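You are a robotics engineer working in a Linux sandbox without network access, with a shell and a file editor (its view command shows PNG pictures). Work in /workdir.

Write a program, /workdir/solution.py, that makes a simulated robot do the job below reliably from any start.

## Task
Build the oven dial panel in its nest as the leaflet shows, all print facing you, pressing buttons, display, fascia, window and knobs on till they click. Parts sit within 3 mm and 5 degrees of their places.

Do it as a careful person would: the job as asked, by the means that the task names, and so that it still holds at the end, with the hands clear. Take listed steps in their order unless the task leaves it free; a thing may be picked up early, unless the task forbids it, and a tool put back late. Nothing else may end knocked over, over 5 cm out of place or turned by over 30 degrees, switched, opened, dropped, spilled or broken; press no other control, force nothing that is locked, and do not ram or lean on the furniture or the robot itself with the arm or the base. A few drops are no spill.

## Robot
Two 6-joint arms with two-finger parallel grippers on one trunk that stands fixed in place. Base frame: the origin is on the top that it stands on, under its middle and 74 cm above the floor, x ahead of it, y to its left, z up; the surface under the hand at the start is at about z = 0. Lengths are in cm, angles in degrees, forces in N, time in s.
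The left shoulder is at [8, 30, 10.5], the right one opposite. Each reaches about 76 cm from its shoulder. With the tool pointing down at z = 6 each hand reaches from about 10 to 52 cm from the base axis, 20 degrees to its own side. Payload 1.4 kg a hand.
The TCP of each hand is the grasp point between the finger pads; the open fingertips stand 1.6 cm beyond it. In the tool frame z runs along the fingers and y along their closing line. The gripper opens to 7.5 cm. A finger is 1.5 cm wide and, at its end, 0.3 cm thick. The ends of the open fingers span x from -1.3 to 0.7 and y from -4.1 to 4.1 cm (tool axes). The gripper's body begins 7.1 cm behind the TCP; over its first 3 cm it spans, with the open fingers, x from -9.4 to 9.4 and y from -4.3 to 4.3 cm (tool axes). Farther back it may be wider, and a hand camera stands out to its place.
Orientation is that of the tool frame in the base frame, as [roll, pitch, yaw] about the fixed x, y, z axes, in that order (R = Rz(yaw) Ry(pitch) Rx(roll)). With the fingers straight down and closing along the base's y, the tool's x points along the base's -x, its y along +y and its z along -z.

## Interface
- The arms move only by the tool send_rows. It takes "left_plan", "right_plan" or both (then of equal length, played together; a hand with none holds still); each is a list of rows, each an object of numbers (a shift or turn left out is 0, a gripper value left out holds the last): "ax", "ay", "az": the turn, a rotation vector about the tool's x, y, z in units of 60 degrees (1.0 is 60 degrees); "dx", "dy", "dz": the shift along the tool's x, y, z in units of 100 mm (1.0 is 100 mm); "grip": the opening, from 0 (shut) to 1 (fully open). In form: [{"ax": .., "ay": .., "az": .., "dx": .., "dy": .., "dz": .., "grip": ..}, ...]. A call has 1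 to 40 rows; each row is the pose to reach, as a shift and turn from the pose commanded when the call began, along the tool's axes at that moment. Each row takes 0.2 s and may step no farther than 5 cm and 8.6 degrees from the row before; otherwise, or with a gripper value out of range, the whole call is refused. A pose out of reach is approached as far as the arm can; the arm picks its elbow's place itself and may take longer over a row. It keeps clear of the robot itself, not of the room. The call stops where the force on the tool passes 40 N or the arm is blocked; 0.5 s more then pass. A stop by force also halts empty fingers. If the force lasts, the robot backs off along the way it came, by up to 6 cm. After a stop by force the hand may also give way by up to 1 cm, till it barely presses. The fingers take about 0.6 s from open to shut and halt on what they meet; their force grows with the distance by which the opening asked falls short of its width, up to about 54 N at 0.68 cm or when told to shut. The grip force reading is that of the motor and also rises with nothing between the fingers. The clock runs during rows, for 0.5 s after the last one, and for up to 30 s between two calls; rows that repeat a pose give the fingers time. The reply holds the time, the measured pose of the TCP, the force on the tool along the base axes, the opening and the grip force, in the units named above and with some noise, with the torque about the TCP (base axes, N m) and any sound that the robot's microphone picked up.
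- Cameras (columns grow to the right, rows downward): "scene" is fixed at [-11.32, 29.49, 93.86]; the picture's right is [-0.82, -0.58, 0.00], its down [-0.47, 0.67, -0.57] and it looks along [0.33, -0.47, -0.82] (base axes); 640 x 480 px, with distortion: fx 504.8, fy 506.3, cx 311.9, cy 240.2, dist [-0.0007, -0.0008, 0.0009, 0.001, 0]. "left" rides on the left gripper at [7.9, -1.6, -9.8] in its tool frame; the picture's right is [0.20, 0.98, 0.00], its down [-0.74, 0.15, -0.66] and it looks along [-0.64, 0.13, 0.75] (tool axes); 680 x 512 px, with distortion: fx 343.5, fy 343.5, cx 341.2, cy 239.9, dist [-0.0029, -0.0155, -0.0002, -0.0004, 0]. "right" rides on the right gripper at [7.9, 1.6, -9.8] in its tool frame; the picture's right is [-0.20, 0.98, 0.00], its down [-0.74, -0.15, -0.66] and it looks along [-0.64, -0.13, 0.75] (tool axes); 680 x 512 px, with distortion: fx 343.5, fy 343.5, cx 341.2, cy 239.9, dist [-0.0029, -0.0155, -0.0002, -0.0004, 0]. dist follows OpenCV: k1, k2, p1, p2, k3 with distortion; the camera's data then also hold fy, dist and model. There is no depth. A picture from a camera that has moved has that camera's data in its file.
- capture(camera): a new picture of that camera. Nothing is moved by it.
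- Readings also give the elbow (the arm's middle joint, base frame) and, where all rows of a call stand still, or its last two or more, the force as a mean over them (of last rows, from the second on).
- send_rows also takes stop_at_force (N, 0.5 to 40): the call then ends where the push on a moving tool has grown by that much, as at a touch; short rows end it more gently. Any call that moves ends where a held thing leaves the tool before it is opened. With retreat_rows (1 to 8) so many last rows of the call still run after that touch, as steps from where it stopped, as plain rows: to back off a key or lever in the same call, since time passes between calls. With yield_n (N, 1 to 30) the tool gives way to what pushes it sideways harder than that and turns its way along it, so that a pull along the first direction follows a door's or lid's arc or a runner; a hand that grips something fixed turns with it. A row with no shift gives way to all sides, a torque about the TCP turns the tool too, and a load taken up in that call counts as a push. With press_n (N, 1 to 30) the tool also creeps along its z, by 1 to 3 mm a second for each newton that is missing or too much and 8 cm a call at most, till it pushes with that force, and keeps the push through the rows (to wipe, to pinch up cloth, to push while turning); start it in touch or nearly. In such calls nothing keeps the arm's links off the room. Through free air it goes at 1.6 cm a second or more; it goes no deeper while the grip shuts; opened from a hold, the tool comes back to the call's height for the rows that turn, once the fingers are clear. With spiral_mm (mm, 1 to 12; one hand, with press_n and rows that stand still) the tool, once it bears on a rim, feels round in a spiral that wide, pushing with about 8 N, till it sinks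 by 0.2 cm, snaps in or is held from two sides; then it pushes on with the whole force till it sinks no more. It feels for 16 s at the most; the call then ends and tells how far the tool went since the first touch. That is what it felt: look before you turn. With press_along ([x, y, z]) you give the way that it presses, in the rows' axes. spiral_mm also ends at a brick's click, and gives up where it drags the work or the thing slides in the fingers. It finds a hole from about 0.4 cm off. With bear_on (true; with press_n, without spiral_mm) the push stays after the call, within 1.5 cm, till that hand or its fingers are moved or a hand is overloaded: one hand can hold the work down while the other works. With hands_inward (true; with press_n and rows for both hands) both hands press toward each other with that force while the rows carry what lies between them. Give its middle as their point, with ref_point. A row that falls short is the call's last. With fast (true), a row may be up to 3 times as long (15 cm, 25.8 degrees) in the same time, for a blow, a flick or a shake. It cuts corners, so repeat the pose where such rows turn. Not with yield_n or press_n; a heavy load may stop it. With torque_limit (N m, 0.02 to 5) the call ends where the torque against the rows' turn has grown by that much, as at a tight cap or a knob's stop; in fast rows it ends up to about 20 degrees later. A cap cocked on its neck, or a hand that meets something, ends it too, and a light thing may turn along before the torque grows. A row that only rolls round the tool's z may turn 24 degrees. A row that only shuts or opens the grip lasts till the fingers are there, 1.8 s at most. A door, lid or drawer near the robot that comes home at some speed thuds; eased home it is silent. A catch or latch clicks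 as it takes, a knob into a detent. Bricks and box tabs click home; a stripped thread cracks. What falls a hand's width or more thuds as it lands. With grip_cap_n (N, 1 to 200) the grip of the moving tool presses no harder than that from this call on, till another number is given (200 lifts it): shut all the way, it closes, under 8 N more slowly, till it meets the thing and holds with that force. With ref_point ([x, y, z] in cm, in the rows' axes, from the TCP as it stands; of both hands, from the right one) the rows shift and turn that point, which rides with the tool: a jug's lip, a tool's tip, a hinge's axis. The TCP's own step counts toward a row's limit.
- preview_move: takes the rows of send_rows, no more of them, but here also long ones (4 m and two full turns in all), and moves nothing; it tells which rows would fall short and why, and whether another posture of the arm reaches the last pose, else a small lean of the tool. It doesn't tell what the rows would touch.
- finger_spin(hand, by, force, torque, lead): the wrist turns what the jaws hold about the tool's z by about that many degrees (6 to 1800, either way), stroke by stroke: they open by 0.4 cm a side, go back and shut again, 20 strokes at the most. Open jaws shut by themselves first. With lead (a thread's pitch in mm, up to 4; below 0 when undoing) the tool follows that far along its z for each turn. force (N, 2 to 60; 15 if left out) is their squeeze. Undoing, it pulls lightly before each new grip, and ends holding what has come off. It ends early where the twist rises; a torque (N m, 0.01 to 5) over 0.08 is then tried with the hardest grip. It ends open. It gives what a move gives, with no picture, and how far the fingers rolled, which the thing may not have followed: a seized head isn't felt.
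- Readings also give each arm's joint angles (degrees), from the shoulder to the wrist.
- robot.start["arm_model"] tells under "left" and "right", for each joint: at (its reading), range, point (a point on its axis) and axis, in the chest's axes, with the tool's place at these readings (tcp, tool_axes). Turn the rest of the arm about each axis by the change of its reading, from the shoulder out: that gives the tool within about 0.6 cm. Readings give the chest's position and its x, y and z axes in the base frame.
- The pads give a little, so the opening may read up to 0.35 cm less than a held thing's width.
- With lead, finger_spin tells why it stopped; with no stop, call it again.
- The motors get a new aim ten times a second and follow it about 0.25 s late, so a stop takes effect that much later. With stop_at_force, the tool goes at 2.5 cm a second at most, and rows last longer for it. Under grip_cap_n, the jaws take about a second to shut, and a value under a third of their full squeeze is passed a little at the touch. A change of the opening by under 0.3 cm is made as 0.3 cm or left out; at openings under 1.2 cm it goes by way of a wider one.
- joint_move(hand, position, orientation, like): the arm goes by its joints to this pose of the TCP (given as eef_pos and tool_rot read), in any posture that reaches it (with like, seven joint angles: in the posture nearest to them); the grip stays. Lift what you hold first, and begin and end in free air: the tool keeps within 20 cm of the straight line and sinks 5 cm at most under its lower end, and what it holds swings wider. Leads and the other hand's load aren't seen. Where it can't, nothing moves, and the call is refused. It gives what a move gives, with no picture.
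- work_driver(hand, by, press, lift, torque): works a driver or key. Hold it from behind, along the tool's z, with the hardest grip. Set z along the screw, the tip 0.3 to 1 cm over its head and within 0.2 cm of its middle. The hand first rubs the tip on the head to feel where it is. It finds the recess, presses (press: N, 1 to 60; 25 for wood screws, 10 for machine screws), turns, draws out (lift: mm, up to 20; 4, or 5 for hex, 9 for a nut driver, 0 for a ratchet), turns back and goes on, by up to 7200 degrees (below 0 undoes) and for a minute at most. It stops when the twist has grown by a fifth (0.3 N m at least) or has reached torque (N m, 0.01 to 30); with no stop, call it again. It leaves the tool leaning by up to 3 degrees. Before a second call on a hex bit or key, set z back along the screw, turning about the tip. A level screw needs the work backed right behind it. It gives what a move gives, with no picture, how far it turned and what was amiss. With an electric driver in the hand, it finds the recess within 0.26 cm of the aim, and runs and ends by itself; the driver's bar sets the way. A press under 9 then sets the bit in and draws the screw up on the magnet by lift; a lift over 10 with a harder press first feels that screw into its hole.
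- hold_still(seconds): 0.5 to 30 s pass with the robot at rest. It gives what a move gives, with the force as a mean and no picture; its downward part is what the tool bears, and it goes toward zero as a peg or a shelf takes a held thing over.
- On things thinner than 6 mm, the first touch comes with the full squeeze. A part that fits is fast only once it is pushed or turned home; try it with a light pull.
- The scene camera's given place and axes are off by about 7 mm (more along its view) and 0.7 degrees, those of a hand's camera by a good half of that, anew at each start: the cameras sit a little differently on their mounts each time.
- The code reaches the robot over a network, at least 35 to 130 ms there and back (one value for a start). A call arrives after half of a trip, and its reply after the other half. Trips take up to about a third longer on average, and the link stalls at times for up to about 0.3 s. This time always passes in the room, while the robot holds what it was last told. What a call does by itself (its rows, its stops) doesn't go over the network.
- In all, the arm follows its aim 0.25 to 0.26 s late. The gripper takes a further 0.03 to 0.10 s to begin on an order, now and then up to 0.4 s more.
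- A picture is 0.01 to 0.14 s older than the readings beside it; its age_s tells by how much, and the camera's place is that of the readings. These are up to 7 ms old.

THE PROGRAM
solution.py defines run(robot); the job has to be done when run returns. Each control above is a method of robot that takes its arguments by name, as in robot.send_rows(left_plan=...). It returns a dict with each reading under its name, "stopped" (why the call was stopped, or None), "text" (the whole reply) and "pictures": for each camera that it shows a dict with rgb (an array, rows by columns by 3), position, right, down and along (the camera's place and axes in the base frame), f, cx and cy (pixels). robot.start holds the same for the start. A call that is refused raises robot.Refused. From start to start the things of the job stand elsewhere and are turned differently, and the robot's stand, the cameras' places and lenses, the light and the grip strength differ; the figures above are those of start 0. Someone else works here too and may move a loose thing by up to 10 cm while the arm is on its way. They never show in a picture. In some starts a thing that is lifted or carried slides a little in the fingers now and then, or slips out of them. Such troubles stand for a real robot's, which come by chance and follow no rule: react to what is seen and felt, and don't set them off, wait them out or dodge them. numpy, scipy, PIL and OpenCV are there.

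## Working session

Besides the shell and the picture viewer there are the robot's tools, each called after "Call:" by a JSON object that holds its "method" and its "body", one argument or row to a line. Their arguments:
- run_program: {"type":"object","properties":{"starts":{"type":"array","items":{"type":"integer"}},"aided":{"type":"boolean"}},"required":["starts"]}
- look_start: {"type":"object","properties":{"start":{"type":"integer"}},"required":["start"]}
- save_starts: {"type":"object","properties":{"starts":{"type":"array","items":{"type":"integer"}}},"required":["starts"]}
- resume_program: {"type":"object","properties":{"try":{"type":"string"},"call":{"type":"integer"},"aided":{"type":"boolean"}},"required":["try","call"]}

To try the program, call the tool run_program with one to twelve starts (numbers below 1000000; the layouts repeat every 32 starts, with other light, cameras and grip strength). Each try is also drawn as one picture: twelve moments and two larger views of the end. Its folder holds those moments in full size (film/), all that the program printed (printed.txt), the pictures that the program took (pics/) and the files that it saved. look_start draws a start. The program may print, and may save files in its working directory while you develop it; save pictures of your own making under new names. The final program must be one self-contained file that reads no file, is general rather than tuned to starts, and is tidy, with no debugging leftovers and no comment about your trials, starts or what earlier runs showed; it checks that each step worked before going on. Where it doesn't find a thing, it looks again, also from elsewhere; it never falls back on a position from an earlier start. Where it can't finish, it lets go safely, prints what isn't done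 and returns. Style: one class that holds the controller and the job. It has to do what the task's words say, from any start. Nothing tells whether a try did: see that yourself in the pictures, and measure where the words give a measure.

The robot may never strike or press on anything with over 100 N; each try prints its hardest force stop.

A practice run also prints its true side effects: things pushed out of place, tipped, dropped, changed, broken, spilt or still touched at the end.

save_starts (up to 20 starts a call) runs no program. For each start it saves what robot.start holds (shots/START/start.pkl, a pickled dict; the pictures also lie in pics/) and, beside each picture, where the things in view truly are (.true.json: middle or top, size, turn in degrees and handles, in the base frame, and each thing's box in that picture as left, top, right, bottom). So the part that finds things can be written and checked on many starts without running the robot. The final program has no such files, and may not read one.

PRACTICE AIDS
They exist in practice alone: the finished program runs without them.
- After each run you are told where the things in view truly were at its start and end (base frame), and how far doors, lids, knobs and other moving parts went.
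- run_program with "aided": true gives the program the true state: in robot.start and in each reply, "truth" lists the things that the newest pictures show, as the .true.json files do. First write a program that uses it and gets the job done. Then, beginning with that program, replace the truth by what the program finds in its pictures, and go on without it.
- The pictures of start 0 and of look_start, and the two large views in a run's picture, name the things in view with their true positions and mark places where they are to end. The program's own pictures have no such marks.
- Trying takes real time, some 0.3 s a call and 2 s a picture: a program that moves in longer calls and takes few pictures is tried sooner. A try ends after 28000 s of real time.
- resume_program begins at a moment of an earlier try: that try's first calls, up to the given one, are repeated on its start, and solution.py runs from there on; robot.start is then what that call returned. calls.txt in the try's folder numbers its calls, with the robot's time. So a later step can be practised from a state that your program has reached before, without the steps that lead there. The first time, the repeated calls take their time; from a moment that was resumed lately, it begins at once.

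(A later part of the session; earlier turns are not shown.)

```bash
cd /workdir; cat src/d_vision.py
```

```text
# ---------------------------------------------------------------- measuring in a picture

def project(view, points):
    """Pixels of points given in the camera's frame; NaN for those far outside the view."""
    depth = np.where(points[..., 2] > 0.5, points[..., 2], np.nan)
    x, y = points[..., 0] / depth, points[..., 1] / depth
    r2 = x * x + y * y
    r2 = np.where(r2 < 3.0, r2, np.nan)
    k1, k2, p1, p2, k3 = view.dist
    radial = 1 + r2 * (k1 + r2 * (k2 + r2 * k3))
    return np.stack([view.cx + view.fx * (x * radial + 2 * p1 * x * y + p2 * (r2 + 2 * x * x)),
                     view.cy + view.fy * (y * radial + p1 * (r2 + 2 * y * y) + 2 * p2 * x * y)], -1)


def sample(image, pixels, how=cv2.INTER_LINEAR):
    return cv2.remap(image, np.nan_to_num(pixels, nan=-9.0).astype(np.float32), None, how)


def tone(rgb):
    """Colour as (a third of log brightness, red against green, blue against green)."""
    red, green, blue = np.moveaxis(np.log(np.asarray(rgb, np.float32) + 14), -1, 0)
    return np.stack([(red + green + blue) / 9, red - green, blue - green], -1)


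def make_view(picture, gains=None):
    """A picture, balanced so that the table top has its usual colour; a first balance comes from the grey gripper."""
    rgb = picture["rgb"].astype(np.float32)
    if gains is None:
        gains = GRIPPER / np.median(rgb[-50:, 280:400], axis=(0, 1))
    few = rgb[::4, ::4].reshape(-1, 3)
    light, red, blue = (tone(few * gains) - tone(TABLE)).T
    table = few[(np.hypot(red, blue) < 0.14) & (abs(light) < 0.25)]
    if len(table) > 600:
        gains = TABLE / np.median(table, axis=0)
    rgb = cv2.GaussianBlur(rgb * np.float32(gains), (0, 0), 0.6)
    return Record(rgb=rgb, gains=gains, free=np.ones(rgb.shape[:2], np.uint8), fx=picture["f"],
                  fy=picture.get("fy", picture["f"]), cx=picture["cx"], cy=picture["cy"],
                  dist=np.asarray(picture.get("dist", np.zeros(5)), float))


def find_edges(view, seen, pose, reach):
    """For each sample, the steps in colour that lie within `reach` pixels across its edge."""
    pixels = project(view, apply(pose, seen.points))
    along = project(view, apply(pose, seen.points + 0.01 * seen.along)) - pixels
    normals = unit(along)[:, ::-1] * [1, -1]
    across = project(view, apply(pose, seen.points + 0.01 * seen.across)) - pixels
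    normals *= np.sign(np.sum(normals * across, 1, keepdims=True))
    usable = np.flatnonzero(np.isfinite(normals).all(1) & (sample(view.free, pixels[None], cv2.INTER_NEAREST)[0] > 0))
    if len(usable) < 4:
        return None
    pixels, normals = pixels[usable], normals[usable]
    step = 0.5 if reach < 6 else 1.0
    offsets, gap = np.arange(-reach - 2, reach + 2.01, step), int(1 / step)
    line = pixels[:, None] + normals[:, None] * offsets[None, :, None]
    profile = sum(sample(view.rgb, line + k * normals[:, None, ::-1] * [1, -1]) for k in (-1, 0, 1)) / 3
    slope = np.linalg.norm(profile[:, 3 * gap:-gap] - profile[:, gap:-3 * gap], axis=2)
    tones, offsets = tone(profile), offsets[2 * gap:-2 * gap]
    before, after = tones[:, :-4 * gap], tones[:, 4 * gap:]
    inner, outer = tone(seen.inner[usable])[:, None], tone(seen.outer[usable])[:, None]
    wanted = np.where(np.isnan(outer), (before + after) / 2, outer) - inner
    agreement = np.nan_to_num(np.sum(unit(after - before) * unit(wanted), 2), nan=1.0)
    agreement = np.clip(np.where(np.isnan(outer[..., 0]), agreement * 5, agreement * 2 - 0.3), 0, 1)
    left, middle, right = slope[:, :-2], slope[:, 1:-1], slope[:, 2:]
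    peak = (middle > left) & (middle >= right)
    peak &= sample(view.free, line[:, 2 * gap + 1:-2 * gap - 1], cv2.INTER_NEAREST) > 0
    strength = peak * agreement[:, 1:-1] * middle ** 2 / (middle ** 2 + 14.0 ** 2)
    place = offsets[1:-1] + step * 0.5 * (left - right) / np.minimum(left - 2 * middle + right, -1e-6)
    best = np.argsort(-strength, 1)[:, :4]
    return Record(usable=usable, points=seen.points[usable], pixels=pixels, normals=normals,
                  place=np.take_along_axis(np.where(peak, place, 0), best, 1),
                  strength=np.take_along_axis(strength, best, 1))


def match(view, found, pose, width):
    """Distance from each sample to its likeliest step, and that step's weight."""
    moved_by = np.sum((project(view, apply(pose, found.points)) - found.pixels) * found.normals, 1)
    gaps = found.place - np.nan_to_num(moved_by, nan=99.0)[:, None]
    weights = found.strength / (1 + (gaps / width) ** 2) ** 2
    rows, best = np.arange(len(gaps)), weights.argmax(1)
    return gaps[rows, best], weights[rows, best]


def slopes(view, found, pose):
    """Pixels that each sample moves across its edge per unit twist of the shape."""
    points = apply(pose, found.points)
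    gain = found.normals * [view.fx, view.fy] / points[:, 2:]
    push = np.column_stack([gain, -np.sum(gain * points[:, :2], 1) / points[:, 2]]) @ pose[:3, :3]
    return np.hstack([push, np.radians(np.cross(found.points, push))])


def fit(view, shape, guess, doubt, reaches=(10, 5, 3), start=None):
    """The shape's pose in the camera's frame, from a guess and its covariance `doubt`.

    The result also holds what the picture tells of the pose, and the share and number of samples that lie on an edge.
    """
    pose, prior = guess if start is None else start, np.linalg.inv(doubt)
    for reach in reaches:
        seen = visible_edges(shape, inverse(pose)[:3, 3])
        found = find_edges(view, seen, pose, reach) if len(seen.index) else None
        if found is None:
            return Record(pose=guess, share=0.0, count=0.0, merit=0.0, information=np.zeros((6, 6)))
        for width in reach * np.array([0.8, 0.6, 0.45, 0.35, 0.3]):
            gaps, weights = match(view, found, pose, width)
            slope = slopes(view, found, pose)
            weighted = slope.T * weights / max(1.0, width / 2) ** 2
            information = weighted @ slope
            pull = weighted @ gaps - prior @ to_twist(inverse(guess) @ pose)
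            pose = pose @ to_pose(np.linalg.solve(information + prior, pull))
    # Long edges fit anywhere along their length, so the samples that fix that place have half the say.
    weights, lengthwise = match(view, found, pose, 1.6)[1], slope[:, 0] ** 2
    lengthwise += 4 * np.mean(np.sum(slope[:, :2] ** 2, 1)) / len(slope)
    share = np.sqrt(weights.mean() * np.average(weights, weights=lengthwise))
    return Record(pose=pose, information=information, share=share, count=share * len(weights),
                  merit=share ** 2 * len(weights), found=found)


def fit_widely(view, shape, guess, doubt):
    """As fit, but tried from enough starts to cover the doubt."""
    points = visible_edges(shape, inverse(guess)[:3, 3]).points
    pixels = project(view, apply(guess, points))
    shown = sample(view.free, pixels[None], cv2.INTER_NEAREST)[0] > 0 if len(points) else []
    if np.sum(shown) < 4:
        return fit(view, shape, guess, doubt)
    root = np.linalg.cholesky(doubt)
    moves = [(project(view, apply(guess @ to_pose(0.01 * twist), points)) - pixels)[shown].ravel() for twist in root.T]
    ways, sizes, _ = np.linalg.svd(np.nan_to_num(moves) / (0.01 * np.sqrt(np.sum(shown))), full_matrices=False)
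    steps = [np.arange(-n, n + 1) * 14 / max(size, 1.0)
             for size, most in zip(sizes, (4, 3, 1)) for n in [min(most, int(size / 6))]]
    starts = [guess @ to_pose(root @ ways[:, :3] @ step) for step in product(*steps)]
    if len(starts) > 3:
        starts = [guess, *sorted(starts, key=lambda start: -fit(view, shape, guess, doubt, (10,), start).merit)[:3]]
    reaches = (12, 6, 3) if sizes[0] > 2.5 else (7, 4, 3)
    return max((fit(view, shape, guess, doubt, reaches, start) for start in starts), key=lambda f: f.merit)


def polish(view, shape, guess, doubt, best, effort):
    """Refits from random poses near a poor fit, half of them turned back toward the guess, to leave wrong edges."""
    chance, prior = np.random.default_rng(0), np.linalg.inv(doubt)
    for tries, (pixels, back) in enumerate(cycle(product((3, 6, 12), (0, 1)))):
        if best.share < 0.2 or tries >= effort * (0.8 - best.share):
            return best
        slope = slopes(view, best.found, best.pose)
        leverage = slope.T @ slope / len(slope)
        if pixels < 3 * np.sqrt(np.trace(leverage @ doubt)):
            twist = np.linalg.cholesky(np.linalg.inv(prior + 3 * leverage / pixels ** 2)) @ chance.normal(size=6)
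            twist[2:] += back * chance.uniform() * to_twist(inverse(best.pose) @ guess)[2:]
            other = fit(view, shape, guess, doubt, (pixels + 1, 3), best.pose @ to_pose(twist))
            best = other if other.merit > 1.04 * best.merit else best


def fit_well(view, shape, guess, doubt):
    return polish(view, shape, guess, doubt, fit_widely(view, shape, guess, doubt), 80)


def box_corners(kind, margin=0.0):
    x, y = kind.length / 2 + margin, kind.width / 2 + margin
    return np.array(list(product((-x, x), (-y, y), (kind.low, kind.high))))


def likeness(tones, colours):
    """How near tones come to one of the colours; hue counts more than saturation."""
    best = 0.0
    for light, *chroma in tone(colours):
        (red, blue), strength = unit(np.add(chroma, 1e-4)), np.hypot(*chroma)
        scales = [[1 / 0.15, 0, 0], np.divide([0, red, blue], 0.16 + 0.17 * strength), np.divide([0, -blue, red], 0.16)]
        gaps = (tones - np.float32([light, *chroma])) @ np.float32(scales).T
        best = np.maximum(best, np.exp(-0.5 * np.sum(gaps ** 2, -1)))
    return best


def spot(view, camera, kind, free):
    """Level poses, with scores, where a thing's colours fill its outline and the ground shows round it.

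    `free` is 0 where not to look, and 2 on what the thing may lie on.
    """
    scale = np.clip(10 / kind.width, 1.5, 5.0)
    x, y = np.meshgrid(np.arange(max(camera[0, 3] - 55, -5), 72, 1 / scale),
                       np.arange(camera[1, 3] - 55, camera[1, 3] + 55, 1 / scale))
    level = np.full(x.shape, kind.raised[0] - kind.low + kind.face)
    pixels = project(view, apply(inverse(camera), np.dstack([x, y, level])))
    free, tones = sample(free, pixels, cv2.INTER_NEAREST), tone(sample(view.rgb, pixels))
    near = np.min([np.hypot(x - at[0], y - at[1]) for at in SHOULDER.values()], 0) < 68
    body = likeness(tones, kind.colours)
    ground = np.maximum(likeness(tones, [TABLE]), np.where(free == 2, 1.0, 0.45) * (1 - body))
    layers = [ground - 0.35, body - 0.25] + ([likeness(tones, kind.core[2]) - 0.25] if kind.core else [])
    size = int((np.hypot(kind.length, kind.width) / 2 + 2) * scale)
    u, v = np.meshgrid(*[np.arange(-size, size + 1) / scale] * 2)
    yaws, scores = [0] if kind.round else np.arange(0, 180, 5 if kind.length > 10 else 15), []
    for yaw in np.radians(yaws):
        along, across = abs(u * np.cos(yaw) + v * np.sin(yaw)), abs(v * np.cos(yaw) - u * np.sin(yaw))
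        out = np.maximum(along - kind.length / 2, across - kind.width / 2)
        out = np.hypot(u, v) - kind.width / 2 if kind.round else out
        core = (along < kind.core[0] / 2) & (across < kind.core[1] / 2) if kind.core else np.False_
        zones = (out > 0.4) & (out < 1.4), (out < 0) & ~core, core
        means = [cv2.filter2D(np.float32(layer * (free > 0)), -1, np.float32(zone / zone.sum()),
                              borderType=cv2.BORDER_CONSTANT) for layer, zone in zip(layers, zones)]
        scores.append(np.prod(np.maximum(means, 0), 0) ** (1 / len(means)) / 0.7)
    best, which, found = np.max(scores, 0) * near, np.argmax(scores, 0), []
    for _ in range(3):
        i = np.unravel_index(best.argmax(), best.shape)
        if best[i] > 0.25:
            found.append((best[i], shift(x[i], y[i], kind.raised[0] - kind.low) @ turn(Z, yaws[which[i]])))
        best[np.hypot(x - x[i], y - y[i]) < max(kind.width, 1.5)] = 0
    return found


# The outlines of a finger (y from its pad outward), of the two carriages and of the gripper's body.
FINGER = np.array([[0.7, 2.4, -7.4], [0.7, 2.4, -5.16], [-5.15, 0.2, -3.68], [0.7, 0.0, -7.4], [-5.15, 0.2, -7.4],
                   [0.68, 0.76, -1.25], [0.68, 0.0, -1.25], [-2.95, 0.0, -1.25]])
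FINGER_END = np.array([[0.68, 0.76, -1.25], [0.68, 0.0, -1.25], [-2.95, 0.0, -1.25], [0.68, 0.38, 0.95],
                       [0.7, 0.12, 1.4], [0.7, 0.0, 1.4], [0.33, 0.03, 1.6], [-0.75, 0.0, 1.2]])
CARRIAGES = (np.array(list(product((-3.0, 1.1), (-3.7, 2.4), (-9.5, -6.6)))),
             np.array(list(product((-9.0, -2.0), (-3.7, 2.4), (-9.5, -6.6)))))
BODY = np.array(list(product((-9.0, 0.5), (-4.6, 4.6), (-14.0, -7.2))))


def cover(view, free, points, margin, value=0):
    """Fills the convex outline of points in the camera's frame."""
    if points[:, 2].max() < 1:
        return
    pixels = points[:, :2] / np.maximum(points[:, 2:], 0.3) * [view.fx, view.fy] + [view.cx, view.cy]
    exact = project(view, points)
    hull = cv2.convexHull(np.where(np.isnan(exact), pixels, exact).round().astype(np.int32))
    cv2.fillConvexPoly(free, hull, value)
    cv2.polylines(free, [hull], True, value, 2 * margin + 1)


def blanked(view, kind, pose):
    """The view less the pixels that a thing hides; its pose is in the camera's frame."""
    outline = circle(0, 0, kind.width, 12) if kind.round else rectangle(0, 0, kind.length, kind.width)
    free = np.ones_like(view.free)
    cover(view, free, apply(pose, [(x, y, z) for x, y in outline for z in (kind.low, min(kind.high, 1.1))]), 3)
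    if kind.opening:
        cover(view, free, apply(pose, [(x, y, 0) for x, y in rectangle(0, 0, *kind.opening) * 0.9]), 0, 1)
    return Record(**{**vars(view), "free": free * view.free})


def cover_gripper(view, hand, mount, opening, margin=3):
    """Marks the pixels that the gripper fills; `mount` is the camera's pose in the tool's frame."""
    near = 1 if hand == "left" else -1
    pieces = [(FINGER, 1), (FINGER, -1), (FINGER_END, 1), (FINGER_END, -1), (CARRIAGES[0], near),
              (CARRIAGES[1], -near)]
    for points, side in pieces:
        cover(view, view.free, apply(inverse(mount), (points + [0, opening / 2, 0]) * [1, side, 1]), margin)
    cover(view, view.free, apply(inverse(mount), BODY), margin)
```

```bash
cd /workdir; cat src/e_map.py
```

```text
# ---------------------------------------------------------------- the controller and the job

HANDS = ("left", "right")
HOME = np.array([0.0, 25.0, 75.0, 80.0, 0.0, 0.0])
OFFSETS = spread(0.8, 0.8, 1.4, 2.8, 1.6, 2.5)
DRIFT = spread(0.2, 0.3, 0.3, 0.5, 0.35, 0.3)
BACKLASH = np.array([0.19, 0.0, 0.0, 0.1, 0.07, 0.0])  # between a joint's reading and its link
PLAY = np.array([0.29, 0.1, 0.52, 0.44, 0.39, 0.37])  # by which friction holds a joint short of its command
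STIFFNESS = np.radians([80.0, 80.0, 80.0, 10.0, 10.0, 10.0])  # N m a degree
TIPS, FOREMOST = np.array([0.0, 0.0, 1.2]), np.array([0.3, 0.0, 1.6])
SWEEPS = (((8, 72, 85, -26, 90), (-55, -25, 5, 35, 65)), ((8, 72, 85, 26, -90), (-85, -60, -35, -10, 15, 40)),
          ((10, 65, 85, 0, 0), (-80, -55, -30, -5, 20, 45, 70)))
SEARCH = ((0, 0), (0, 0), (0.14, 0), (-0.14, 0), (0, 0.12), (0, -0.12), (0.28, 0), (-0.28, 0),
          *product((0.17, -0.17), repeat=2))
RUBS = [min(1, i / 10, (33 - i) / 4) * np.array([5.5 * np.cos(i * np.pi / 4), 5.5 * np.sin(i * np.pi / 4),
                                                 0.32 * np.sin(i * 0.55)]) for i in range(1, 33)]
ROW_KEYS, ROW_UNITS = ("dx", "dy", "dz", "ax", "ay", "az"), (10, 10, 10, 60, 60, 60)
NEARBY = (6, 8, 12, 20, 20, 25)  # postures that differ by less are likely to meet the same obstacle
FIXTURES = [*block(circle(-2, 0, 17, 8), 0, 90, ANY, show="").solids,
            *(block(circle(*at[:2], 12, 8), 0, 16, ANY, show="").solids[0] for at in SHOULDER.values()),
            *(bulk(*at[:2], 8, 21, 0, 0.6).solids[0] for at in SHOULDER.values())]
WRIST_POINTS = [*product((4, 9.8), (-3, 3), (-10.4, -4.4)), *product((-3.5, 3.5), (-3.5, 3.5), (3,))]
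FOREARM_POINTS = [(x, y, z) for x in (5, 11, 17) for y in (-3, 3) for z in (3, 9)]
LOW_THINGS = bulk(0, 0, 400, 400, -9, 2.0).solids  # what may lie anywhere on the table


def cheapest(options):
    return min(filter(None, options), key=lambda option: option.cost, default=None)


class Hitch(Exception):
    """Something didn't go as planned."""


class PanelBuilder:
    """Finds the parts, keeps track of them and of the arms' true places, and builds the panel.

    One Kalman filter holds the pose of each thing and the errors of each arm's readings: offsets of
    the joints, a drift of them that changes with the posture, and a shift of the whole arm.
    """

    def __init__(self, robot):
        self.robot, self.reply = robot, robot.start
        self.things = [Record(name=name, kind=kind, shape=kind.shape, stance=kind.stances[0], pose=None, seat=None,
                              last=None, moves=0) for name, kind in KINDS.items() for _ in range(kind.count)]
        for i, thing in enumerate(self.things):
            thing.slot = slice(30 + 6 * i, 36 + 6 * i)
        self.named = {thing.name: thing for thing in self.things}
        self.nest, self.board = self.named["nest"], self.named["board"]
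        self.nest.seat = np.eye(4)
        self.steps, self.snapped, self.unheard, self.refuted = list(STEPS), False, [], []
        self.doubt = np.zeros((self.things[-1].slot.stop,) * 2)
        self.arms = [self.make_arm(hand, 15 * i) for i, hand in enumerate(HANDS)]

    def make_arm(self, hand, first):
        aim, picture = read_tool(self.reply, hand), self.reply["pictures"][hand]
        q, mount = joints_for(hand, aim), inverse(aim) @ read_camera(picture)
        arm = Record(hand=hand, aim=aim, command=q, joints=q, links=q, seen_at=q, slack=np.zeros((2, 6)),
                     given_mount=mount, mount=mount, gains=make_view(picture).gains, errors=np.zeros(15),
                     slot=slice(first, first + 15), drift=slice(first + 6, first + 12),
                     opening=self.reply[hand + "_gripper_width"], grip=1.0, held=None, parked=True, adrift=False,
                     leaning=False, barred=[])
        # The errors nearly cancel at the tool's home.
        mix = np.eye(15)
        mix[12:, :6] = -(adjoint(shift(*-tool_pose(hand, HOME)[:3, 3])) @ joint_twists(joint_frames(hand, HOME)))[:3]
        self.doubt[arm.slot, arm.slot] = mix @ block_diag(OFFSETS, DRIFT, spread(0.4, 0.4, 0.4)) @ mix.T
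        arm.surprise = mix @ block_diag(OFFSETS / 8, DRIFT, spread(0.3, 0.3, 0.3)) @ mix.T
        return arm

    # ------------------------------------------------------------ knowing where things are

    def known(self, *but):
        return [thing for thing in self.things if thing.pose is not None and all(thing is not other for other in but)]

    def loose(self, *but):
        return [thing for thing in self.known(*but) if thing.kind.grips and thing.seat is None]

    @staticmethod
    def frames(arm, links):
        """The true frames of the joints and the tool at these readings."""
        base = shift(*arm.errors[12:])
        return [base @ frame for frame in joint_frames(arm.hand, links + arm.errors[:6] + arm.errors[6:12])]

    def tool(self, arm, links=None):
        return self.frames(arm, arm.links if links is None else links)[-1]

    @staticmethod
    def links_for(arm, pose, margin=3.0):
        """The readings at which the tool truly has this pose, or None if it is out of reach."""
        true = joints_for(arm.hand, shift(*-arm.errors[12:]) @ pose)
        q = true - arm.errors[:6] - arm.errors[6:12]
        within = (np.minimum(q, true) > JOINT_LOW + margin) & (q < JOINT_HIGH - margin)
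        return q if within.all() else None

    def camera(self, shot):
        return self.tool(shot.arm, shot.links) @ shot.arm.mount

    def make_shot(self, arm, picture):
        joints = joints_for(arm.hand, read_camera(picture) @ inverse(arm.given_mount))
        view = make_view(picture, arm.gains)
        arm.gains = view.gains
        cover_gripper(view, arm.hand, arm.mount, arm.opening)
        return Record(arm=arm, view=view, links=np.clip(arm.links, joints - BACKLASH, joints + BACKLASH))

    def find_mount(self, arm, picture):
        """Measures where the camera truly sits, from the outline of the open fingers."""
        guess = inverse(arm.given_mount)
        lever = adjoint(arm.given_mount)
        result = fit_widely(make_view(picture, arm.gains), finger_shape(arm.opening), guess,
                            lever @ spread(0.22, 0.22, 0.42, 0.3, 0.3, 0.3) @ lever.T)
        arm.mount = inverse(result.pose)
        return result.share

    def attend(self, shot):
        """Lets the arm's drift change with the posture of this shot."""
        arm = shot.arm
        keep = np.exp(-np.linalg.norm(shot.links - arm.seen_at) / 40)
        arm.seen_at = shot.links
        arm.errors[6:12] *= keep
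        self.doubt[arm.drift] *= keep
        self.doubt[:, arm.drift] *= keep
        self.doubt[arm.drift, arm.drift] += (1 - keep ** 2) * DRIFT

    def relation(self, arm, links, thing):
        """How the filter's errors move a thing relative to the hand, in the thing's frame."""
        slope = np.zeros((6, len(self.doubt)))
        slope[:, thing.slot] = np.eye(6)
        twists = joint_twists(self.frames(arm, links))
        slope[:, arm.slot] = -np.hstack([twists, twists, np.eye(6, 3)])
        return adjoint(inverse(thing.pose)) @ slope

    def expect(self, shot, thing):
        slope = self.relation(shot.arm, shot.links, thing)
        doubt = slope @ self.doubt @ slope.T + spread(0.015, 0.015, 0.03, 0.2, 0.1, 0.05)
        return Record(pose=inverse(self.camera(shot)) @ thing.pose, slope=slope, doubt=doubt)

    def learn(self, expected, result):
        """Updates the filter with a fit. The samples of a fit err together, so they count for less."""
        prior, information = np.linalg.inv(expected.doubt), result.information / 4
        pull = (prior + result.information) @ to_twist(inverse(expected.pose) @ result.pose) / 4
        after = np.linalg.inv(prior + information)
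        gain = self.doubt @ expected.slope.T @ prior
        step = gain @ after @ pull
        self.doubt -= gain @ (expected.doubt - after) @ gain.T
        self.doubt = (self.doubt + self.doubt.T) / 2
        for arm in self.arms:
            arm.errors += step[arm.slot]
        for thing in self.known():
            thing.pose = thing.pose @ to_pose(adjoint(inverse(thing.pose)) @ step[thing.slot])

    def put(self, thing, pose, doubt, base=None):
        """Starts a thing's record afresh; its doubt is counted from its base, if it has one."""
        self.doubt[thing.slot] = self.doubt[base.slot] if base else 0
        self.doubt[:, thing.slot] = self.doubt[:, base.slot] if base else 0
        thing.pose = pose
        self.loosen(thing, doubt)

    def loosen(self, thing, doubt):
        self.doubt[thing.slot, thing.slot] += adjoint(thing.pose) @ doubt @ adjoint(thing.pose).T

    def view_for(self, shot, thing):
        """A shot's view less the loose parts that may hide a thing."""
        view, eye = shot.view, inverse(self.camera(shot))
        for other in self.loose(thing):
            if thing.name in GROUND + other.kind.lies_on or thing.seat is not None:
                view = blanked(view, other.kind, eye @ other.pose)
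        return view

    def measure(self, shot, thing):
        """Fits a thing where it is expected. True if it is there, False if not, None if it can't be seen."""
        arm, view, expected = shot.arm, self.view_for(shot, thing), self.expect(shot, thing)
        result = fit_well(view, thing.shape, expected.pose, expected.doubt)
        if thing is self.nest and 0 < result.share < 0.6:  # the filter may be too sure of the arm
            slope = expected.slope[:, arm.slot]
            other = fit_well(view, thing.shape, expected.pose, expected.doubt + slope @ arm.surprise @ slope.T)
            if other.share > 0.5 and other.count > 1.3 * result.count + 10:
                self.doubt[arm.slot, arm.slot] += arm.surprise
                expected, result = self.expect(shot, thing), other
                self.surprised(shot, other)  # DEV
        thing.result = result  # DEV
        if result.count < result.share * 25 or not result.count:
            return None
        if result.share < 0.42:
            return False
        self.learn(expected, result)
        return True

    def seek(self, shot, thing, pose, wide, effort):
        """Fits a thing within about `wide` of a pose, either way round. The filter stays as it is."""
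        kind, view, camera, results = thing.kind, self.view_for(shot, thing), self.camera(shot), []
        yaw = 0.1 if kind.round else 4.0 if kind.length > 10 else 10.0
        own = spread(wide * (1.5 if kind.length > 10 else 1.0), wide, kind.raised[1], *kind.leans, yaw)
        for flip in (0, 180)[:1 + kind.keyed]:
            trial = Record(pose=pose @ turn(Z, flip), slot=thing.slot)
            if thing.name in ("nest", "rest") and trial.pose[0, 1] < 0:  # these face the robot
                continue
            slope = self.relation(shot.arm, shot.links, trial)[:, :30]
            slope[:2] = 0
            guess, doubt = inverse(camera) @ trial.pose, own + slope @ self.doubt[:30, :30] @ slope.T
            fits = [fit_widely(view, thing.shape, guess @ turn(X, lean), doubt)
                    for lean in ((0, -22, 22) if kind.leans[0] > 10 else (0,))]
            results.append(polish(view, thing.shape, guess, doubt, max(fits, key=lambda f: f.merit), effort))
        # The display's pins make it lean toward its lower edge.
        return max(results, key=lambda result: result.merit * (1 + 0.6 * min(0, (camera @ result.pose)[2, 1])))

    def ground(self, x, y):
        """The height of what a part would stand on at this place."""
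        heights = np.arange(0.025, 2, 0.05)
        solids = self.obstacles(*(thing for thing in self.things if thing.name not in GROUND))
        inside = distances(np.column_stack([np.tile([x, y], (len(heights), 1)), heights]), solids) < 0
        return heights[inside].max(initial=-0.025) + 0.025

    def accept(self, shot, thing, result):
        """Enters a fit as the thing's new place: flat on the ground if that fits as well."""
        kind, seen = thing.kind, self.camera(shot) @ result.pose @ inverse(thing.stance)
        lever, (x, y) = adjoint(inverse(thing.stance)), seen[:2, 3]
        yaw = 0.1 if kind.round and lean_of(thing.stance) < 45 else 40
        flat = self.ground(x, y) if kind.length < 10 else 0.0, 0.03, np.divide(kind.leans, 15)
        for height, rise, leans in (flat, (*kind.raised, kind.leans))[not kind.flat:]:
            self.put(thing, shift(x, y, height) @ turn(Z, yaw_of(seen)) @ thing.stance,
                     lever @ spread(20, 20, rise, *leans, yaw) @ lever.T)
            expected = self.expect(shot, thing)
            task = self.view_for(shot, thing), thing.shape, expected.pose, expected.doubt
            again = polish(*task, fit(*task, (6, 4, 3), result.pose), 50)
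            if again.merit > 0.72 * result.merit:
                break
        self.learn(expected, again)

    def unclaimed(self, shot, kind):
        """Where to look for a kind of thing in a shot: not on known things, but for those that it may lie on."""
        free, eye = np.ones_like(shot.view.free), inverse(self.camera(shot))
        for other in self.known():
            corners = np.maximum(apply(other.pose, box_corners(other.kind)), [-999, -999, 0])
            cover(shot.view, free, apply(eye, corners), 0, 2 * (other.name in kind.lies_on))
        return free * shot.view.free

    def find(self, thing, shots, wary=False):
        """Searches shots for a thing whose place is unknown. If wary, a faint likeness from afar is only a hint."""
        kind, finds = thing.kind, []
        for looks in [kind] + [Record(**{**vars(kind), **kind.askew})] if kind.askew else [kind]:
            spots = [(colour, pose, shot) for shot in shots
                     for colour, pose in spot(shot.view, self.camera(shot), looks, self.unclaimed(shot, kind))]
            for colour, pose, shot in sorted(spots, key=lambda s: -s[0])[:12]:
                trust = 0.4 ** sum(name == thing.name and np.hypot(*(at - pose[:2, 3])) < 1.5 for name, at in self.refuted)
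                far = np.linalg.norm((self.camera(shot) - pose)[:3, 3]) > 27
                bar = (0.17 if kind.length < 10 else 0.12) * (1.7 if wary and far else 1.0)
                if all(colour * trust * 0.8 / bar > other.rank for other in finds):
                    result = self.seek(shot, thing, pose, 0.3 + kind.length / 20, 30 if far else 100)
                    score = colour * result.share ** 2 / bar
                    finds.append(Record(score=score, rank=score * trust, shot=shot, result=result, at=pose[:3, 3]))
                    finds[-1].colour, finds[-1].share = colour, result.share  # DEV
        finds.sort(key=lambda find: -find.rank)
        thing.best = Record(colour=finds[0].colour, share=finds[0].share) if finds else Record(colour=0, share=0)  # DEV
        if finds and finds[0].score > 1:
            self.attend(finds[0].shot)
            self.accept(finds[0].shot, thing, finds[0].result)
            for shot in shots:
                if shot is not finds[0].shot:
                    self.attend(shot)
                    self.measure(shot, thing)
        return [find.at for i, find in enumerate(finds) if all(np.linalg.norm(find.at - other.at) > 5 for other in finds[:i])]

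    def find_leaflet(self, thing, shots):
        """Searches for the leaflet by its lower part: paper inside its edges, the table outside."""
        kind, lean = thing.kind, turn(X, 60)
        rim = [((x, 0), (0, -1)) for x in np.linspace(-17, 17, 12)]
        rim += [((side * kind.length / 2, y), (side, 0)) for side in (-1, 1) for y in (1, 3, 5, 7)]
        offsets = np.array([-2.2, -1.2, -0.4, 0.4, 1.2, 2.2])
        points = np.array([(*(np.array(at) + offset * np.array(out)), 0) for at, out in rim for offset in offsets])
        points = np.maximum(apply(lean, points), [-999, -999, 0])
        poses = np.array([shift(x, y) @ turn(Z, yaw) for x in np.arange(14, 32) + self.nest.pose[0, 3] - 4
                          for y in np.arange(-15, 15.1, 1.2) + self.nest.pose[1, 3] for yaw in range(-108, -71, 3)])
        points, scores = points @ poses[:, :3, :3].transpose(0, 2, 1) + poses[:, None, :3, 3], 0
        for shot in shots:
            tones = tone(shot.view.rgb)
            paper = np.float32((likeness(tones, kind.colours) - likeness(tones, [TABLE])) * shot.view.free)
            seen = sample(paper, project(shot.view, apply(inverse(self.camera(shot)), points)))
            scores = scores - seen @ np.sign(np.tile(offsets, len(rim)))
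        thing.best = Record(colour=scores.max() / 100, share=0)  # DEV
        if scores.max() > 20:
            self.put(thing, poses[scores.argmax()] @ lean @ shift(y=kind.width / 2), np.zeros((6, 6)))
```

```bash
cd /workdir; cat src/f_move.py
```

```text
    # ------------------------------------------------------------ moving

    def note(self, arm, reply):
        arm.joints = joints_for(arm.hand, read_tool(reply, arm.hand))
        arm.links = np.clip(arm.links, arm.joints - BACKLASH, arm.joints + BACKLASH)
        arm.opening = reply[arm.hand + "_gripper_width"]
        self.reply = reply
        self.snapped |= any(line.startswith("heard") and ("snap" in line or "click" in line)
                            for line in reply["text"].splitlines())

    def send(self, arm, rows, opening=None, may_stop=False):
        """Plays a list of joint commands, in calls that each turn the tool by less than half a turn."""
        if opening is not None:
            arm.grip = float(np.clip(opening / 7.5, 0, 1))
        while rows:
            twists = [to_twist(inverse(arm.aim) @ tool_pose(arm.hand, q)) for q in rows[:40]]
            twists = list(takewhile(lambda twist: np.linalg.norm(twist[3:]) < 150, twists))
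            batch, rows = rows[:len(twists)], rows[len(twists):]
            plan = [dict(zip(ROW_KEYS, (twist / ROW_UNITS).tolist()), grip=arm.grip) for twist in twists]
            reply = self.robot.send_rows(**{arm.hand + "_plan": plan})
            for q in batch:
                arm.links = np.clip(arm.links, q - 1.0, q + 1.0)
            self.note(arm, reply)
            stop = reply["stopped"] or next((key for key in reply if "out of reach" in key), None)
            arm.command = arm.joints if stop else batch[-1]
            arm.aim = tool_pose(arm.hand, arm.command)
            arm.adrift |= bool(stop)
            if arm.held and arm.opening < arm.held.squeezed - 0.45:
                thing, arm.held = arm.held, None
                thing.last = apply(self.tool(arm), thing.grasp[:3, 3]) * [1, 1, 0]
                raise Hitch("the %s slipped out of the fingers" % thing.name)
            leant, arm.leaning = arm.leaning, "leant on" in reply["text"]
            if stop and may_stop:
                return
            if stop or arm.leaning and not leant:
                arm.barred.append(batch[-1])
                raise Hitch("the arm met something: %s" % (stop or "it leant on it"))

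    @staticmethod
    def between(start, goal):
        """Joint commands from one posture to another, in steps that a row may take."""
        move = goal - start
        way = np.abs(move) @ [0.9, 0.9, 0.8, 0.42, 0.3, 0.08]
        angle = np.abs([move[0], move[1:4].sum(), move[4], move[5]]).sum()
        return list(np.linspace(start, goal, int(max(way / 4.0, angle / 8.0)) + 2)[1:])

    def lead(self, arm, way):
        """By how much commands have to run ahead for the joints to move this way."""
        radius = np.hypot(*(joint_frames(arm.hand, arm.joints)[3][:2, 3] - SHOULDER[arm.hand][:2]))
        play = PLAY + BACKLASH + np.array([0, 0.0165 * radius, 0, 0, 0, 0]) + np.where(way > 0, *arm.slack)
        return np.sign(way) * play

    def resync(self, arm):
        """After a stop the commanded pose is known only roughly; a move by joints sets it exactly."""
        reply = self.robot.joint_move(hand=arm.hand, position=arm.aim[:3, 3].tolist(),
                                      orientation=Rotation.from_matrix(arm.aim[:3, :3]).as_euler("xyz", True).tolist(),
                                      like=self.reply[arm.hand + "_joint angles"])
        self.note(arm, reply)
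        arm.adrift = False

    def steer(self, arm, path, moving):
        """Moves some joints along a path. One that falls short gets more lead next time, one that overshoots less."""
        move = path[-1] - arm.links
        rows = [np.where(moving, links + self.lead(arm, move), arm.joints) for links in path]
        self.send(arm, self.between(arm.command, rows[0]) + rows[1:] + rows[-1:])
        short = moving * np.sign(move) * (path[-1] + np.sign(move) * BACKLASH - arm.joints)
        arm.slack = np.clip(arm.slack + np.array([move > 0, move < 0]) * np.clip(0.6 * short, -0.2, 0.3), -0.4, 0.8)

    def glide(self, arm, goal, step=0.6):
        """Moves the tool along a straight line."""
        start = self.tool(arm)
        twist = to_twist(inverse(start) @ goal)
        count = int(max(np.linalg.norm(twist[:3]) / step, np.linalg.norm(twist[3:]) / 4)) + 1
        path = [self.links_for(arm, start @ to_pose(twist * (i + 1) / count), -1.0) for i in range(count)]
        if any(links is None for links in path):
            raise Hitch("a straight move is out of reach")
        self.steer(arm, path, abs(path[-1] - arm.links) > 0.1)

    def settle(self, arm, goal, point, half_length, tolerance):
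        """Brings a point of the tool to its place by small moves of as few joints as will do; returns their number."""
        weights = np.array([1, 1, 0.5, 0.04, 0.04, max(0.02, np.radians(half_length))])
        for moves in range(8):
            frames = self.frames(arm, arm.links)
            at = apply(frames[-1], point)
            error = weights * np.append(apply(goal, point) - at, to_twist(goal @ inverse(frames[-1]))[3:])
            if np.linalg.norm(error) < tolerance:
                break
            slope, options = weights[:, None] * (adjoint(shift(*-at)) @ joint_twists(frames)), []
            for moving in map(np.array, list(product((False, True), repeat=6))[1:]):
                move = np.linalg.lstsq(slope * moving, error, rcond=1e-6)[0]
                left = np.sum((slope @ move - error) ** 2) + np.sum((0.09 * slope * moving) ** 2)
                options.append((left, move, moving))
            _, move, moving = min(options, key=lambda option: option[0])
            self.steer(arm, [arm.links + move], moving)
        return moves

    def push(self, arm, goal, point, force, rubs=()):
        """Commands a pose of the tool, and beyond it as far as gives a downward force at a point of the tool.

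        Each of the `rubs` adds a force along x and y and a torque (N m) about z, for one row.
        """
        links = self.posture(arm, goal)
        frames = self.frames(arm, links)
        slope = adjoint(shift(*-apply(frames[-1], point))) @ joint_twists(frames)
        loads = np.array([(x, y, -force, 0, 0, torque) for x, y, torque in ((0, 0, 0), *rubs, (0, 0, 0))])
        beyond = np.hstack([np.degrees(loads[:, :3] / 100), loads[:, 3:]]) @ slope / STIFFNESS
        commands = [links + some + self.lead(arm, some) * np.minimum(abs(some), 1) for some in beyond]
        self.send(arm, [*np.linspace(arm.command, commands[0], 4)[1:], *commands[1:], commands[-1]], may_stop=True)

    def ease(self, arm):
        """Takes the push off. What remains of it bends the arm a little."""
        self.send(arm, list(np.linspace(arm.command, arm.joints, 4)[1:]) + [arm.joints])
        self.send(arm, [arm.joints] * 2)
        self.doubt[arm.drift, arm.drift] += DRIFT / 3

    def set_fingers(self, arm, opening):
        self.send(arm, [arm.command] * 4, opening)

    @staticmethod
    def hand_points(opening):
        """Points on the outside of the gripper and its camera, in the tool's frame."""
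        finger = np.array([[0.33, 0.03, 1.6], [0.33, 0.2, 1.55], [-0.75, 0.03, 1.2], [-0.75, 0.25, 1.2], [0.7, 0.03, 1.35],
                           [0.7, 0.38, 0.95], [0.7, 0.55, 0], [-1.3, 0.3, 0.6], [-1.9, 0.03, -0.1], [-1.9, 0.4, -0.1],
                           [0.7, 0.76, -1.25], [-3, 0.3, -1.25], [0.7, 1.6, -3.2], [-5.15, 0.3, -3.7], [0.7, 2.4, -5.2],
                           [-8, 2.4, -6.6], [-3, 2.4, -6.6]]) + [0, opening / 2, 0]
        body = [*product((-9.4, -4, 1), (-4.6, 0, 4.6), (-7.1,)), *product((6.5, 9.5), (-4, 4), (-8.3,)),
                *product((11,), (-4, 4), (-10.1,)), *product((-9.4, -1), (-3, 3), (-13, -18))]
        return np.vstack([finger, finger * [1, -1, 1], body])

    def arm_points(self, arm, links, points):
        """Where points of the tool, and those of the wrist and the forearm, are in a posture."""
        frames = self.frames(arm, links)
        return np.vstack([apply(frames[-1], points), apply(frames[3], WRIST_POINTS), apply(frames[2], FOREARM_POINTS)])

    @staticmethod
    def outline_points(kind):
        """Points round the foot of a thing, in its own frame."""
        if kind.round:
            return np.column_stack([circle(0, 0, kind.width, 8), np.full(8, kind.low)])
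        xs = np.linspace(-kind.length / 2, kind.length / 2, int(kind.length / 2) + 2)
        return np.array(list(product(xs, (-kind.width / 2, 0, kind.width / 2), (kind.low,))))

    def obstacles(self, *but):
        solids = list(FIXTURES)
        for thing in self.known(*but):
            solids += moved(plain(thing.kind.shape), thing.pose).solids
        return solids

    def clearance(self, arm, links, points, solids):
        """The least distance of the arm, with these points of its tool, from the table and the solids."""
        points = self.arm_points(arm, links, points)
        return min(distances(points, solids).min(), points[:, 2].min())

    @staticmethod
    def elbow_room(arm, tool):
        """How much nearer the hand may come to either shoulder before the robot holds it off."""
        gaps = []
        for hand, shoulder in SHOULDER.items():
            point, radius, top = ((0, 0, -8), 12.6, 16) if hand == arm.hand else ((-4.4, 0, -10), 17.0, 45)
            x, y, z = apply(tool, point) - [*shoulder[:2], top]
            gaps.append(np.linalg.norm([x, y, max(z, 0)]) - radius)
        return min(gaps)

    def raised(self, arm, links, height):
        """A posture with the tool higher, and drawn in where that is out of reach."""
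        pose = self.tool(arm, links)
        inward = unit(np.append(SHOULDER[arm.hand][:2] - pose[:2, 3], 0))
        options = (self.links_for(arm, shift(*(height * (Z + back * inward))) @ pose, 0.0) for back in (0, 0.25, 0.5, 1, 2))
        return next((option for option in options if option is not None), links)

    def rise(self, arm, height):
        self.glide(arm, self.tool(arm, self.raised(arm, arm.links, height)))

    def routes(self, arm, start, goal, clear):
        """Postures to pass on the way from one to another: direct, higher, and then by ever wider detours."""
        yield []
        for height in (3, 7):
            yield [self.raised(arm, start, height), self.raised(arm, goal, height)]
        chance = np.random.default_rng(0)
        for width in np.linspace(0.2, 1.5, 400):
            up, down = (self.raised(arm, q, chance.uniform(1, 7)) for q in (start, goal))
            shares = np.sort(chance.uniform(0, 1, (chance.integers(1, 3), 1)), 0)
            noise = width * (chance.normal(0, 1, (len(shares), 6)) * [10, 20, 20, 12, 12, 40] - [0, 20, 0, 0, 0, 0])
            noise[:, 3] -= noise[:, 1] + noise[:, 2]
            vias = np.clip(up + shares * (down - up) + noise, np.maximum(JOINT_LOW + 3, [-180, -30, 25, -90, -90, -180]),
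                           np.minimum(JOINT_HIGH - 3, 140))
            if all(map(clear, vias)):
                yield [up, *vias, down]

    def travel(self, arm, goal, opening=None):
        """Goes to a posture by the first route that keeps clear of everything."""
        for other in self.arms:
            if other is not arm and not other.parked:
                self.park(other)
        if arm.adrift:
            self.resync(arm)
        points = self.hand_points(arm.opening if opening is None else max(opening, arm.opening))
        if arm.held:
            points = np.vstack([points, apply(arm.held.grasp, self.outline_points(arm.held.kind))])
        solids, start, best = self.obstacles() + LOW_THINGS, arm.command, (-np.inf, None)
        ends = np.array([self.tool(arm, q)[:3, 3] for q in (start, goal)])
        tight = np.array([self.clearance(arm, q, points, solids) for q in (start, goal)])
        for route in self.routes(arm, start, goal, lambda q: self.clearance(arm, q, points, solids) > 3):
            rows = [q for a, b in zip([start] + route, route + [goal]) for q in self.between(a, b) + [b]]
            poses = np.array([self.tool(arm, q) for q in rows])
            needed = np.minimum(3, (tight - 0.4 + np.linalg.norm(poses[:, None, :3, 3] - ends, axis=2) / 5).min(1))
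            spare = min(self.clearance(arm, q, points, solids) - gap for q, gap in zip(rows, needed))
            room = [self.elbow_room(arm, pose) for pose in poses]
            spare = min(spare, min(room) - min(0, room[0], room[-1]) + 0.5)
            best = max(best, (spare, rows), key=lambda option: option[0])
            if spare > 0:
                break
        if best[0] < -1.5:
            raise Hitch("no clear route")
        arm.parked, arm.slack = False, arm.slack / 2
        self.spare = best[0]  # DEV
        self.send(arm, best[1] + [goal], opening)

    def park(self, arm):
        side = 1 if arm.hand == "left" else -1
        others = [other for other in self.arms if other is not arm]
        was, others[0].parked = others[0].parked, True
        self.travel(arm, np.array([40.0 * side, -10, 88, 85, 0, 0]))
        arm.parked, others[0].parked = True, was
```

```bash
cd /workdir; cat src/g_plan.py
```

```text
    # ------------------------------------------------------------ looking

    def shoot(self, arm):
        shot = self.make_shot(arm, self.robot.capture(camera=arm.hand)["pictures"][arm.hand])
        self.attend(shot)
        return shot

    def look(self, arm):
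        """Takes a picture and lets the landmarks in it tell where the hand is."""
        shot = self.shoot(arm)
        if arm.held:
            self.measure_held(shot)
            shot.view = blanked(shot.view, arm.held.kind, inverse(arm.mount) @ arm.held.grasp)
        marks = [thing for thing in self.known() if thing.name in GROUND or thing is self.board and thing.seat is not None]
        shot.shows = [thing.name for thing in marks if self.measure(shot, thing)]
        return shot

    @staticmethod
    def measure_held(shot):
        """Measures how the part sits in the fingers, and whether it has slid there."""
        arm, thing = shot.arm, shot.arm.held
        guess = inverse(arm.mount) @ thing.taken
        result = fit_widely(shot.view, thing.kind.carried, guess, thing.taken_doubt)
        slid = fit_well(shot.view, thing.kind.carried, guess, thing.slid_doubt)
        thing.result, thing.slid = result, slid  # DEV
        if slid.share > 0.5 and slid.count > 1.2 * result.count + 3:
            thing.taken = thing.grasp = arm.mount @ slid.pose
        elif result.share > 0.3:
            thing.grasp = arm.mount @ result.pose

    def sweep(self, posture, azimuths):
        """Pictures of the table from high above, with each arm in turn."""
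        shots = []
        for arm in self.arms:
            side = np.array([1, 1, 1, 1, 1, 1] if arm.hand == "right" else [-1, 1, 1, 1, -1, -1])
            for azimuth in azimuths:
                goal = side * [azimuth, *posture]
                arm.parked = False
                self.send(arm, self.between(arm.command, goal) + [goal] * 2, 0.0)
                shots.append(self.shoot(arm))
            self.park(arm)
        return shots

    def look_closer(self, point):
        """A picture of a place on the table from near by, or None if no arm gets there."""
        solids, points = self.obstacles(), self.hand_points(0.0)
        for arm in sorted(self.arms, key=lambda arm: np.linalg.norm(SHOULDER[arm.hand] - point)):
            azimuth = yaw_of(np.outer(point - SHOULDER[arm.hand], X))
            for lean, roll, back in product((0, 15, 30, 45), (90, -90, 0), (11, 16)):
                pose = shift(*point) @ turn(Z, azimuth) @ turn(Y, -lean) @ turn(Z, roll) @ DOWN @ shift(z=-back)
                links = self.links_for(arm, pose)
                if links is not None and self.clearance(arm, links, points, solids) > 3:
                    self.travel(arm, links, 0.0)
                    return self.look(arm)
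        return None

    def search(self, shots, wary):
        """Searches shots for what is missing, and looks closer where it seems to be and where it was.

        If wary, a thing that lies flat waits till what it may lie on is found.
        """
        for thing in self.things:
            needs = ["nest", *(thing.kind.lies_on if wary and thing.kind.flat else ())]
            if thing.pose is not None or any(self.named[name].pose is None for name in needs if name != thing.name):
                continue
            if thing.name == "leaflet":
                self.find_leaflet(thing, shots)
                continue
            hints = self.find(thing, shots, wary and thing is not self.nest)
            for point in [*hints[:1], thing.last, *hints[1:3]] if self.named["leaflet"].pose is not None else ():
                shot = thing.pose is None and point is not None and self.look_closer(point)
                if shot:
                    shots.append(shot)
                    self.find(thing, [shot])

    def survey(self):
        """Finds afresh all that isn't in the panel, looking from more places while something is missing."""
        shots = []
        for sweep in SWEEPS:
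            self.clear_hands()
            shots += self.sweep(*sweep)
            if sweep is SWEEPS[0]:
                for thing in self.known(self.named["leaflet"]):
                    if thing.seat is None:
                        thing.last, thing.pose = thing.pose[:3, 3], None
                for shot in shots if self.nest.pose is not None else ():
                    self.attend(shot)
                    self.measure(shot, self.nest)
            self.search(shots, sweep is not SWEEPS[-1])
            if len(self.known()) == len(self.things):
                return

    # ------------------------------------------------------------ choosing how to take and place a part

    def seat_of(self, step):
        """Where a step's part belongs. The fascia has to fit both the plate and the board's buttons."""
        board = self.nest.pose if self.board.seat is None else self.board.pose @ inverse(self.board.seat)
        share = 1.0 if step.base == "board" else 0.5 if step.name == "fascia" else 0.0
        return self.nest.pose @ to_pose(share * to_twist(inverse(self.nest.pose) @ board)) @ step.seat

    def hover_height(self, thing, step):
        """How far above its seat a part is clear of the panel."""
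        top = max(other.seat[2, 3] + other.kind.high for other in self.things if other.seat is not None)
        over = top + 1.0 - step.seat[2, 3] - thing.kind.low if thing.kind.length > 10 else 0
        return max(over, thing.kind.entry + 2.0)

    def hold_cost(self, arm, tool, points, solids, lift):
        """What speaks against a pose of the tool, or None if the arm can't come down to it."""
        links, above = self.links_for(arm, tool), self.links_for(arm, shift(z=lift) @ tool)
        if links is None or above is None:
            return None
        room, points = self.elbow_room(arm, tool), self.arm_points(arm, links, points)
        gap, lowest = min(distances(points + up * Z, solids).min() for up in (0, 1.5, 3)), points[:, 2].min()
        if gap < 0.03 or lowest < -0.25 or room < 0:
            return None
        barred = sum(np.all(abs(q - some) < NEARBY) for q in arm.barred for some in (links, above))
        return (3 * max(0, 0.5 - gap) + 4 * max(0, 0.1 - lowest) + max(0, 55 - links[2]) / 20
                + max(0, links[2] - 130) / 15 + max(0, abs(links[5]) - 100) / 15 + abs(links[5]) / 400
                + (lean_of(tool @ DOWN) / 40) ** 2 + max(0, 2.5 - room) / 2 + 5 * barred)

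    def best_turn(self, arm, thing, pose, grip, solids, wider=1.5, step=15, lift=3.0):
        """The cheapest of a thing's equal poses at which an arm can hold it so, with its cost, or None."""
        points = np.vstack([self.hand_points(min(grip.width + more, 7.5)) for more in (0, wider)])
        turns = [turn(Z, yaw) for yaw in range(0, 360, step if thing.kind.round else 360 if thing.kind.keyed else 180)]
        costs = (self.hold_cost(arm, pose @ turned @ grip.pose, points, solids, lift) for turned in turns)
        return cheapest(Record(arm=arm, grip=grip, pose=pose, turn=turned, cost=cost)
                        for turned, cost in zip(turns, costs) if cost is not None)

    def picks(self, thing):
        solids = self.obstacles(thing)
        found = (self.best_turn(arm, thing, thing.pose, grip, solids)
                 for arm, grip in product(self.arms, thing.kind.grips))
        return sorted(filter(None, found), key=lambda pick: pick.cost + pick.grip.cost)

    def seatings(self, thing, step):
        """The ways to hold a part at its seat, by arm and grip."""
        solids = self.obstacles(thing, *self.on_nest())
        found = (self.best_turn(arm, thing, self.seat_of(step), grip, solids, 0.5, 90, self.hover_height(thing, step))
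                 for arm, grip in product(self.arms, thing.kind.grips) if grip.tilt <= 15 and not grip.skew)
        return list(filter(None, found))

    def direct(self, thing, pose, seatings):
        """The cheapest way to take a part from a pose and seat it with the same grip, or None."""
        solids, options = self.obstacles(thing), []
        for place in seatings:
            pick = self.best_turn(place.arm, thing, pose, place.grip, solids)
            if pick:
                options.append(Record(thing=thing, pick=pick, place=place, seats=True,
                                      cost=pick.cost + place.cost + 2 * place.grip.cost))
        return cheapest(options)

    def free_spots(self, thing, near):
        """Places on the bare table with room round them, those nearest to some points first."""
        kind, (x, y) = thing.kind, self.nest.pose[:2, 3]
        poses = [shift(x + dx, y + dy) @ turn(Z, yaw) for dx in range(-15, 19, 3) for dy in range(-39, 40, 3)
                 for yaw in ([0] if kind.round else range(0, 360, 30))]
        poses.sort(key=lambda pose: sum(np.sum((pose[:2, 3] - at[:2]) ** 2) for at in near))
        solids, points = self.obstacles(thing), self.outline_points(kind) * [1, 1, 0] + [0, 0, 0.15]
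        solids = [planes[abs(planes[:, 2]) < 0.9] for planes in solids]
        return (pose for pose in poses if distances(apply(pose, points), solids).min() > 3.0)

    def detour(self, thing, picks):
        """The cheapest way to set a part down where it can then be taken for its seat, or None."""
        if not picks:
            return None
        seatings = self.seatings(thing, next(step for step in self.steps if step.name == thing.name))
        near = [SHOULDER[way.arm.hand] + 22 * X for way in (cheapest(seatings), picks[0]) if way]
        solids, options, resting = self.obstacles(thing), [], thing.kind.stances[0]
        for ground in islice(self.free_spots(thing, near), 400):
            for pick, stance in product(picks[:6], thing.kind.stances):
                place = self.best_turn(pick.arm, thing, ground @ stance, pick.grip, solids, 1.0, 30)
                if place:
                    onward = self.direct(thing, ground @ resting, seatings)
                    cost = 2 + 4 * thing.moves + pick.cost + pick.grip.cost + place.cost + (onward.cost if onward else 99)
                    options.append(Record(thing=thing, pick=pick, place=place, seats=False, cost=cost))
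                    break
            if sum(option.cost < 99 for option in options) >= (4 if thing.kind.round else 20):
                break
        return cheapest(options)

    def near(self, thing, margin, above=-1.0):
        """The loose parts whose foot comes within a margin of a thing's outline and is higher than its own."""
        kind = thing.kind
        solids = moved(bulk(0, 0, kind.length + 2 * margin, kind.width + 2 * margin, kind.low + above, 20),
                       thing.pose).solids
        return [other for other in self.loose(thing)
                if distances(apply(other.pose, self.outline_points(other.kind)), solids).min() < 0]

    def on_nest(self):
        return self.near(self.nest, 0.8)

    def plan(self, step):
        """What to do next for a step: seat its part, or set it or what is in the way down elsewhere."""
        parts = [thing for thing in self.loose() if thing.name == step.name]
        if not parts:
            raise Hitch("the %s wasn't found" % step.name)
        ways = [self.detour(other, self.picks(other)) for thing in self.on_nest() or parts if thing.kind.length > 10
                for other in self.near(thing, 0.0, 0.5)]
        if not any(ways):
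            ways = [self.detour(thing, self.picks(thing)) for thing in self.on_nest()]
        if not any(ways):
            ways = [self.direct(thing, thing.pose, self.seatings(thing, step)) for thing in parts]
            if not any(way and way.cost < 4 for way in ways):
                ways += [self.detour(thing, self.picks(thing)) for thing in parts]
        if not any(ways):
            ways = [self.detour(other, self.picks(other)) for other in self.near(parts[0], 3.0)]
        if not any(ways):
            raise Hitch("there is no way to take the %s" % step.name)
        return cheapest(ways)
```

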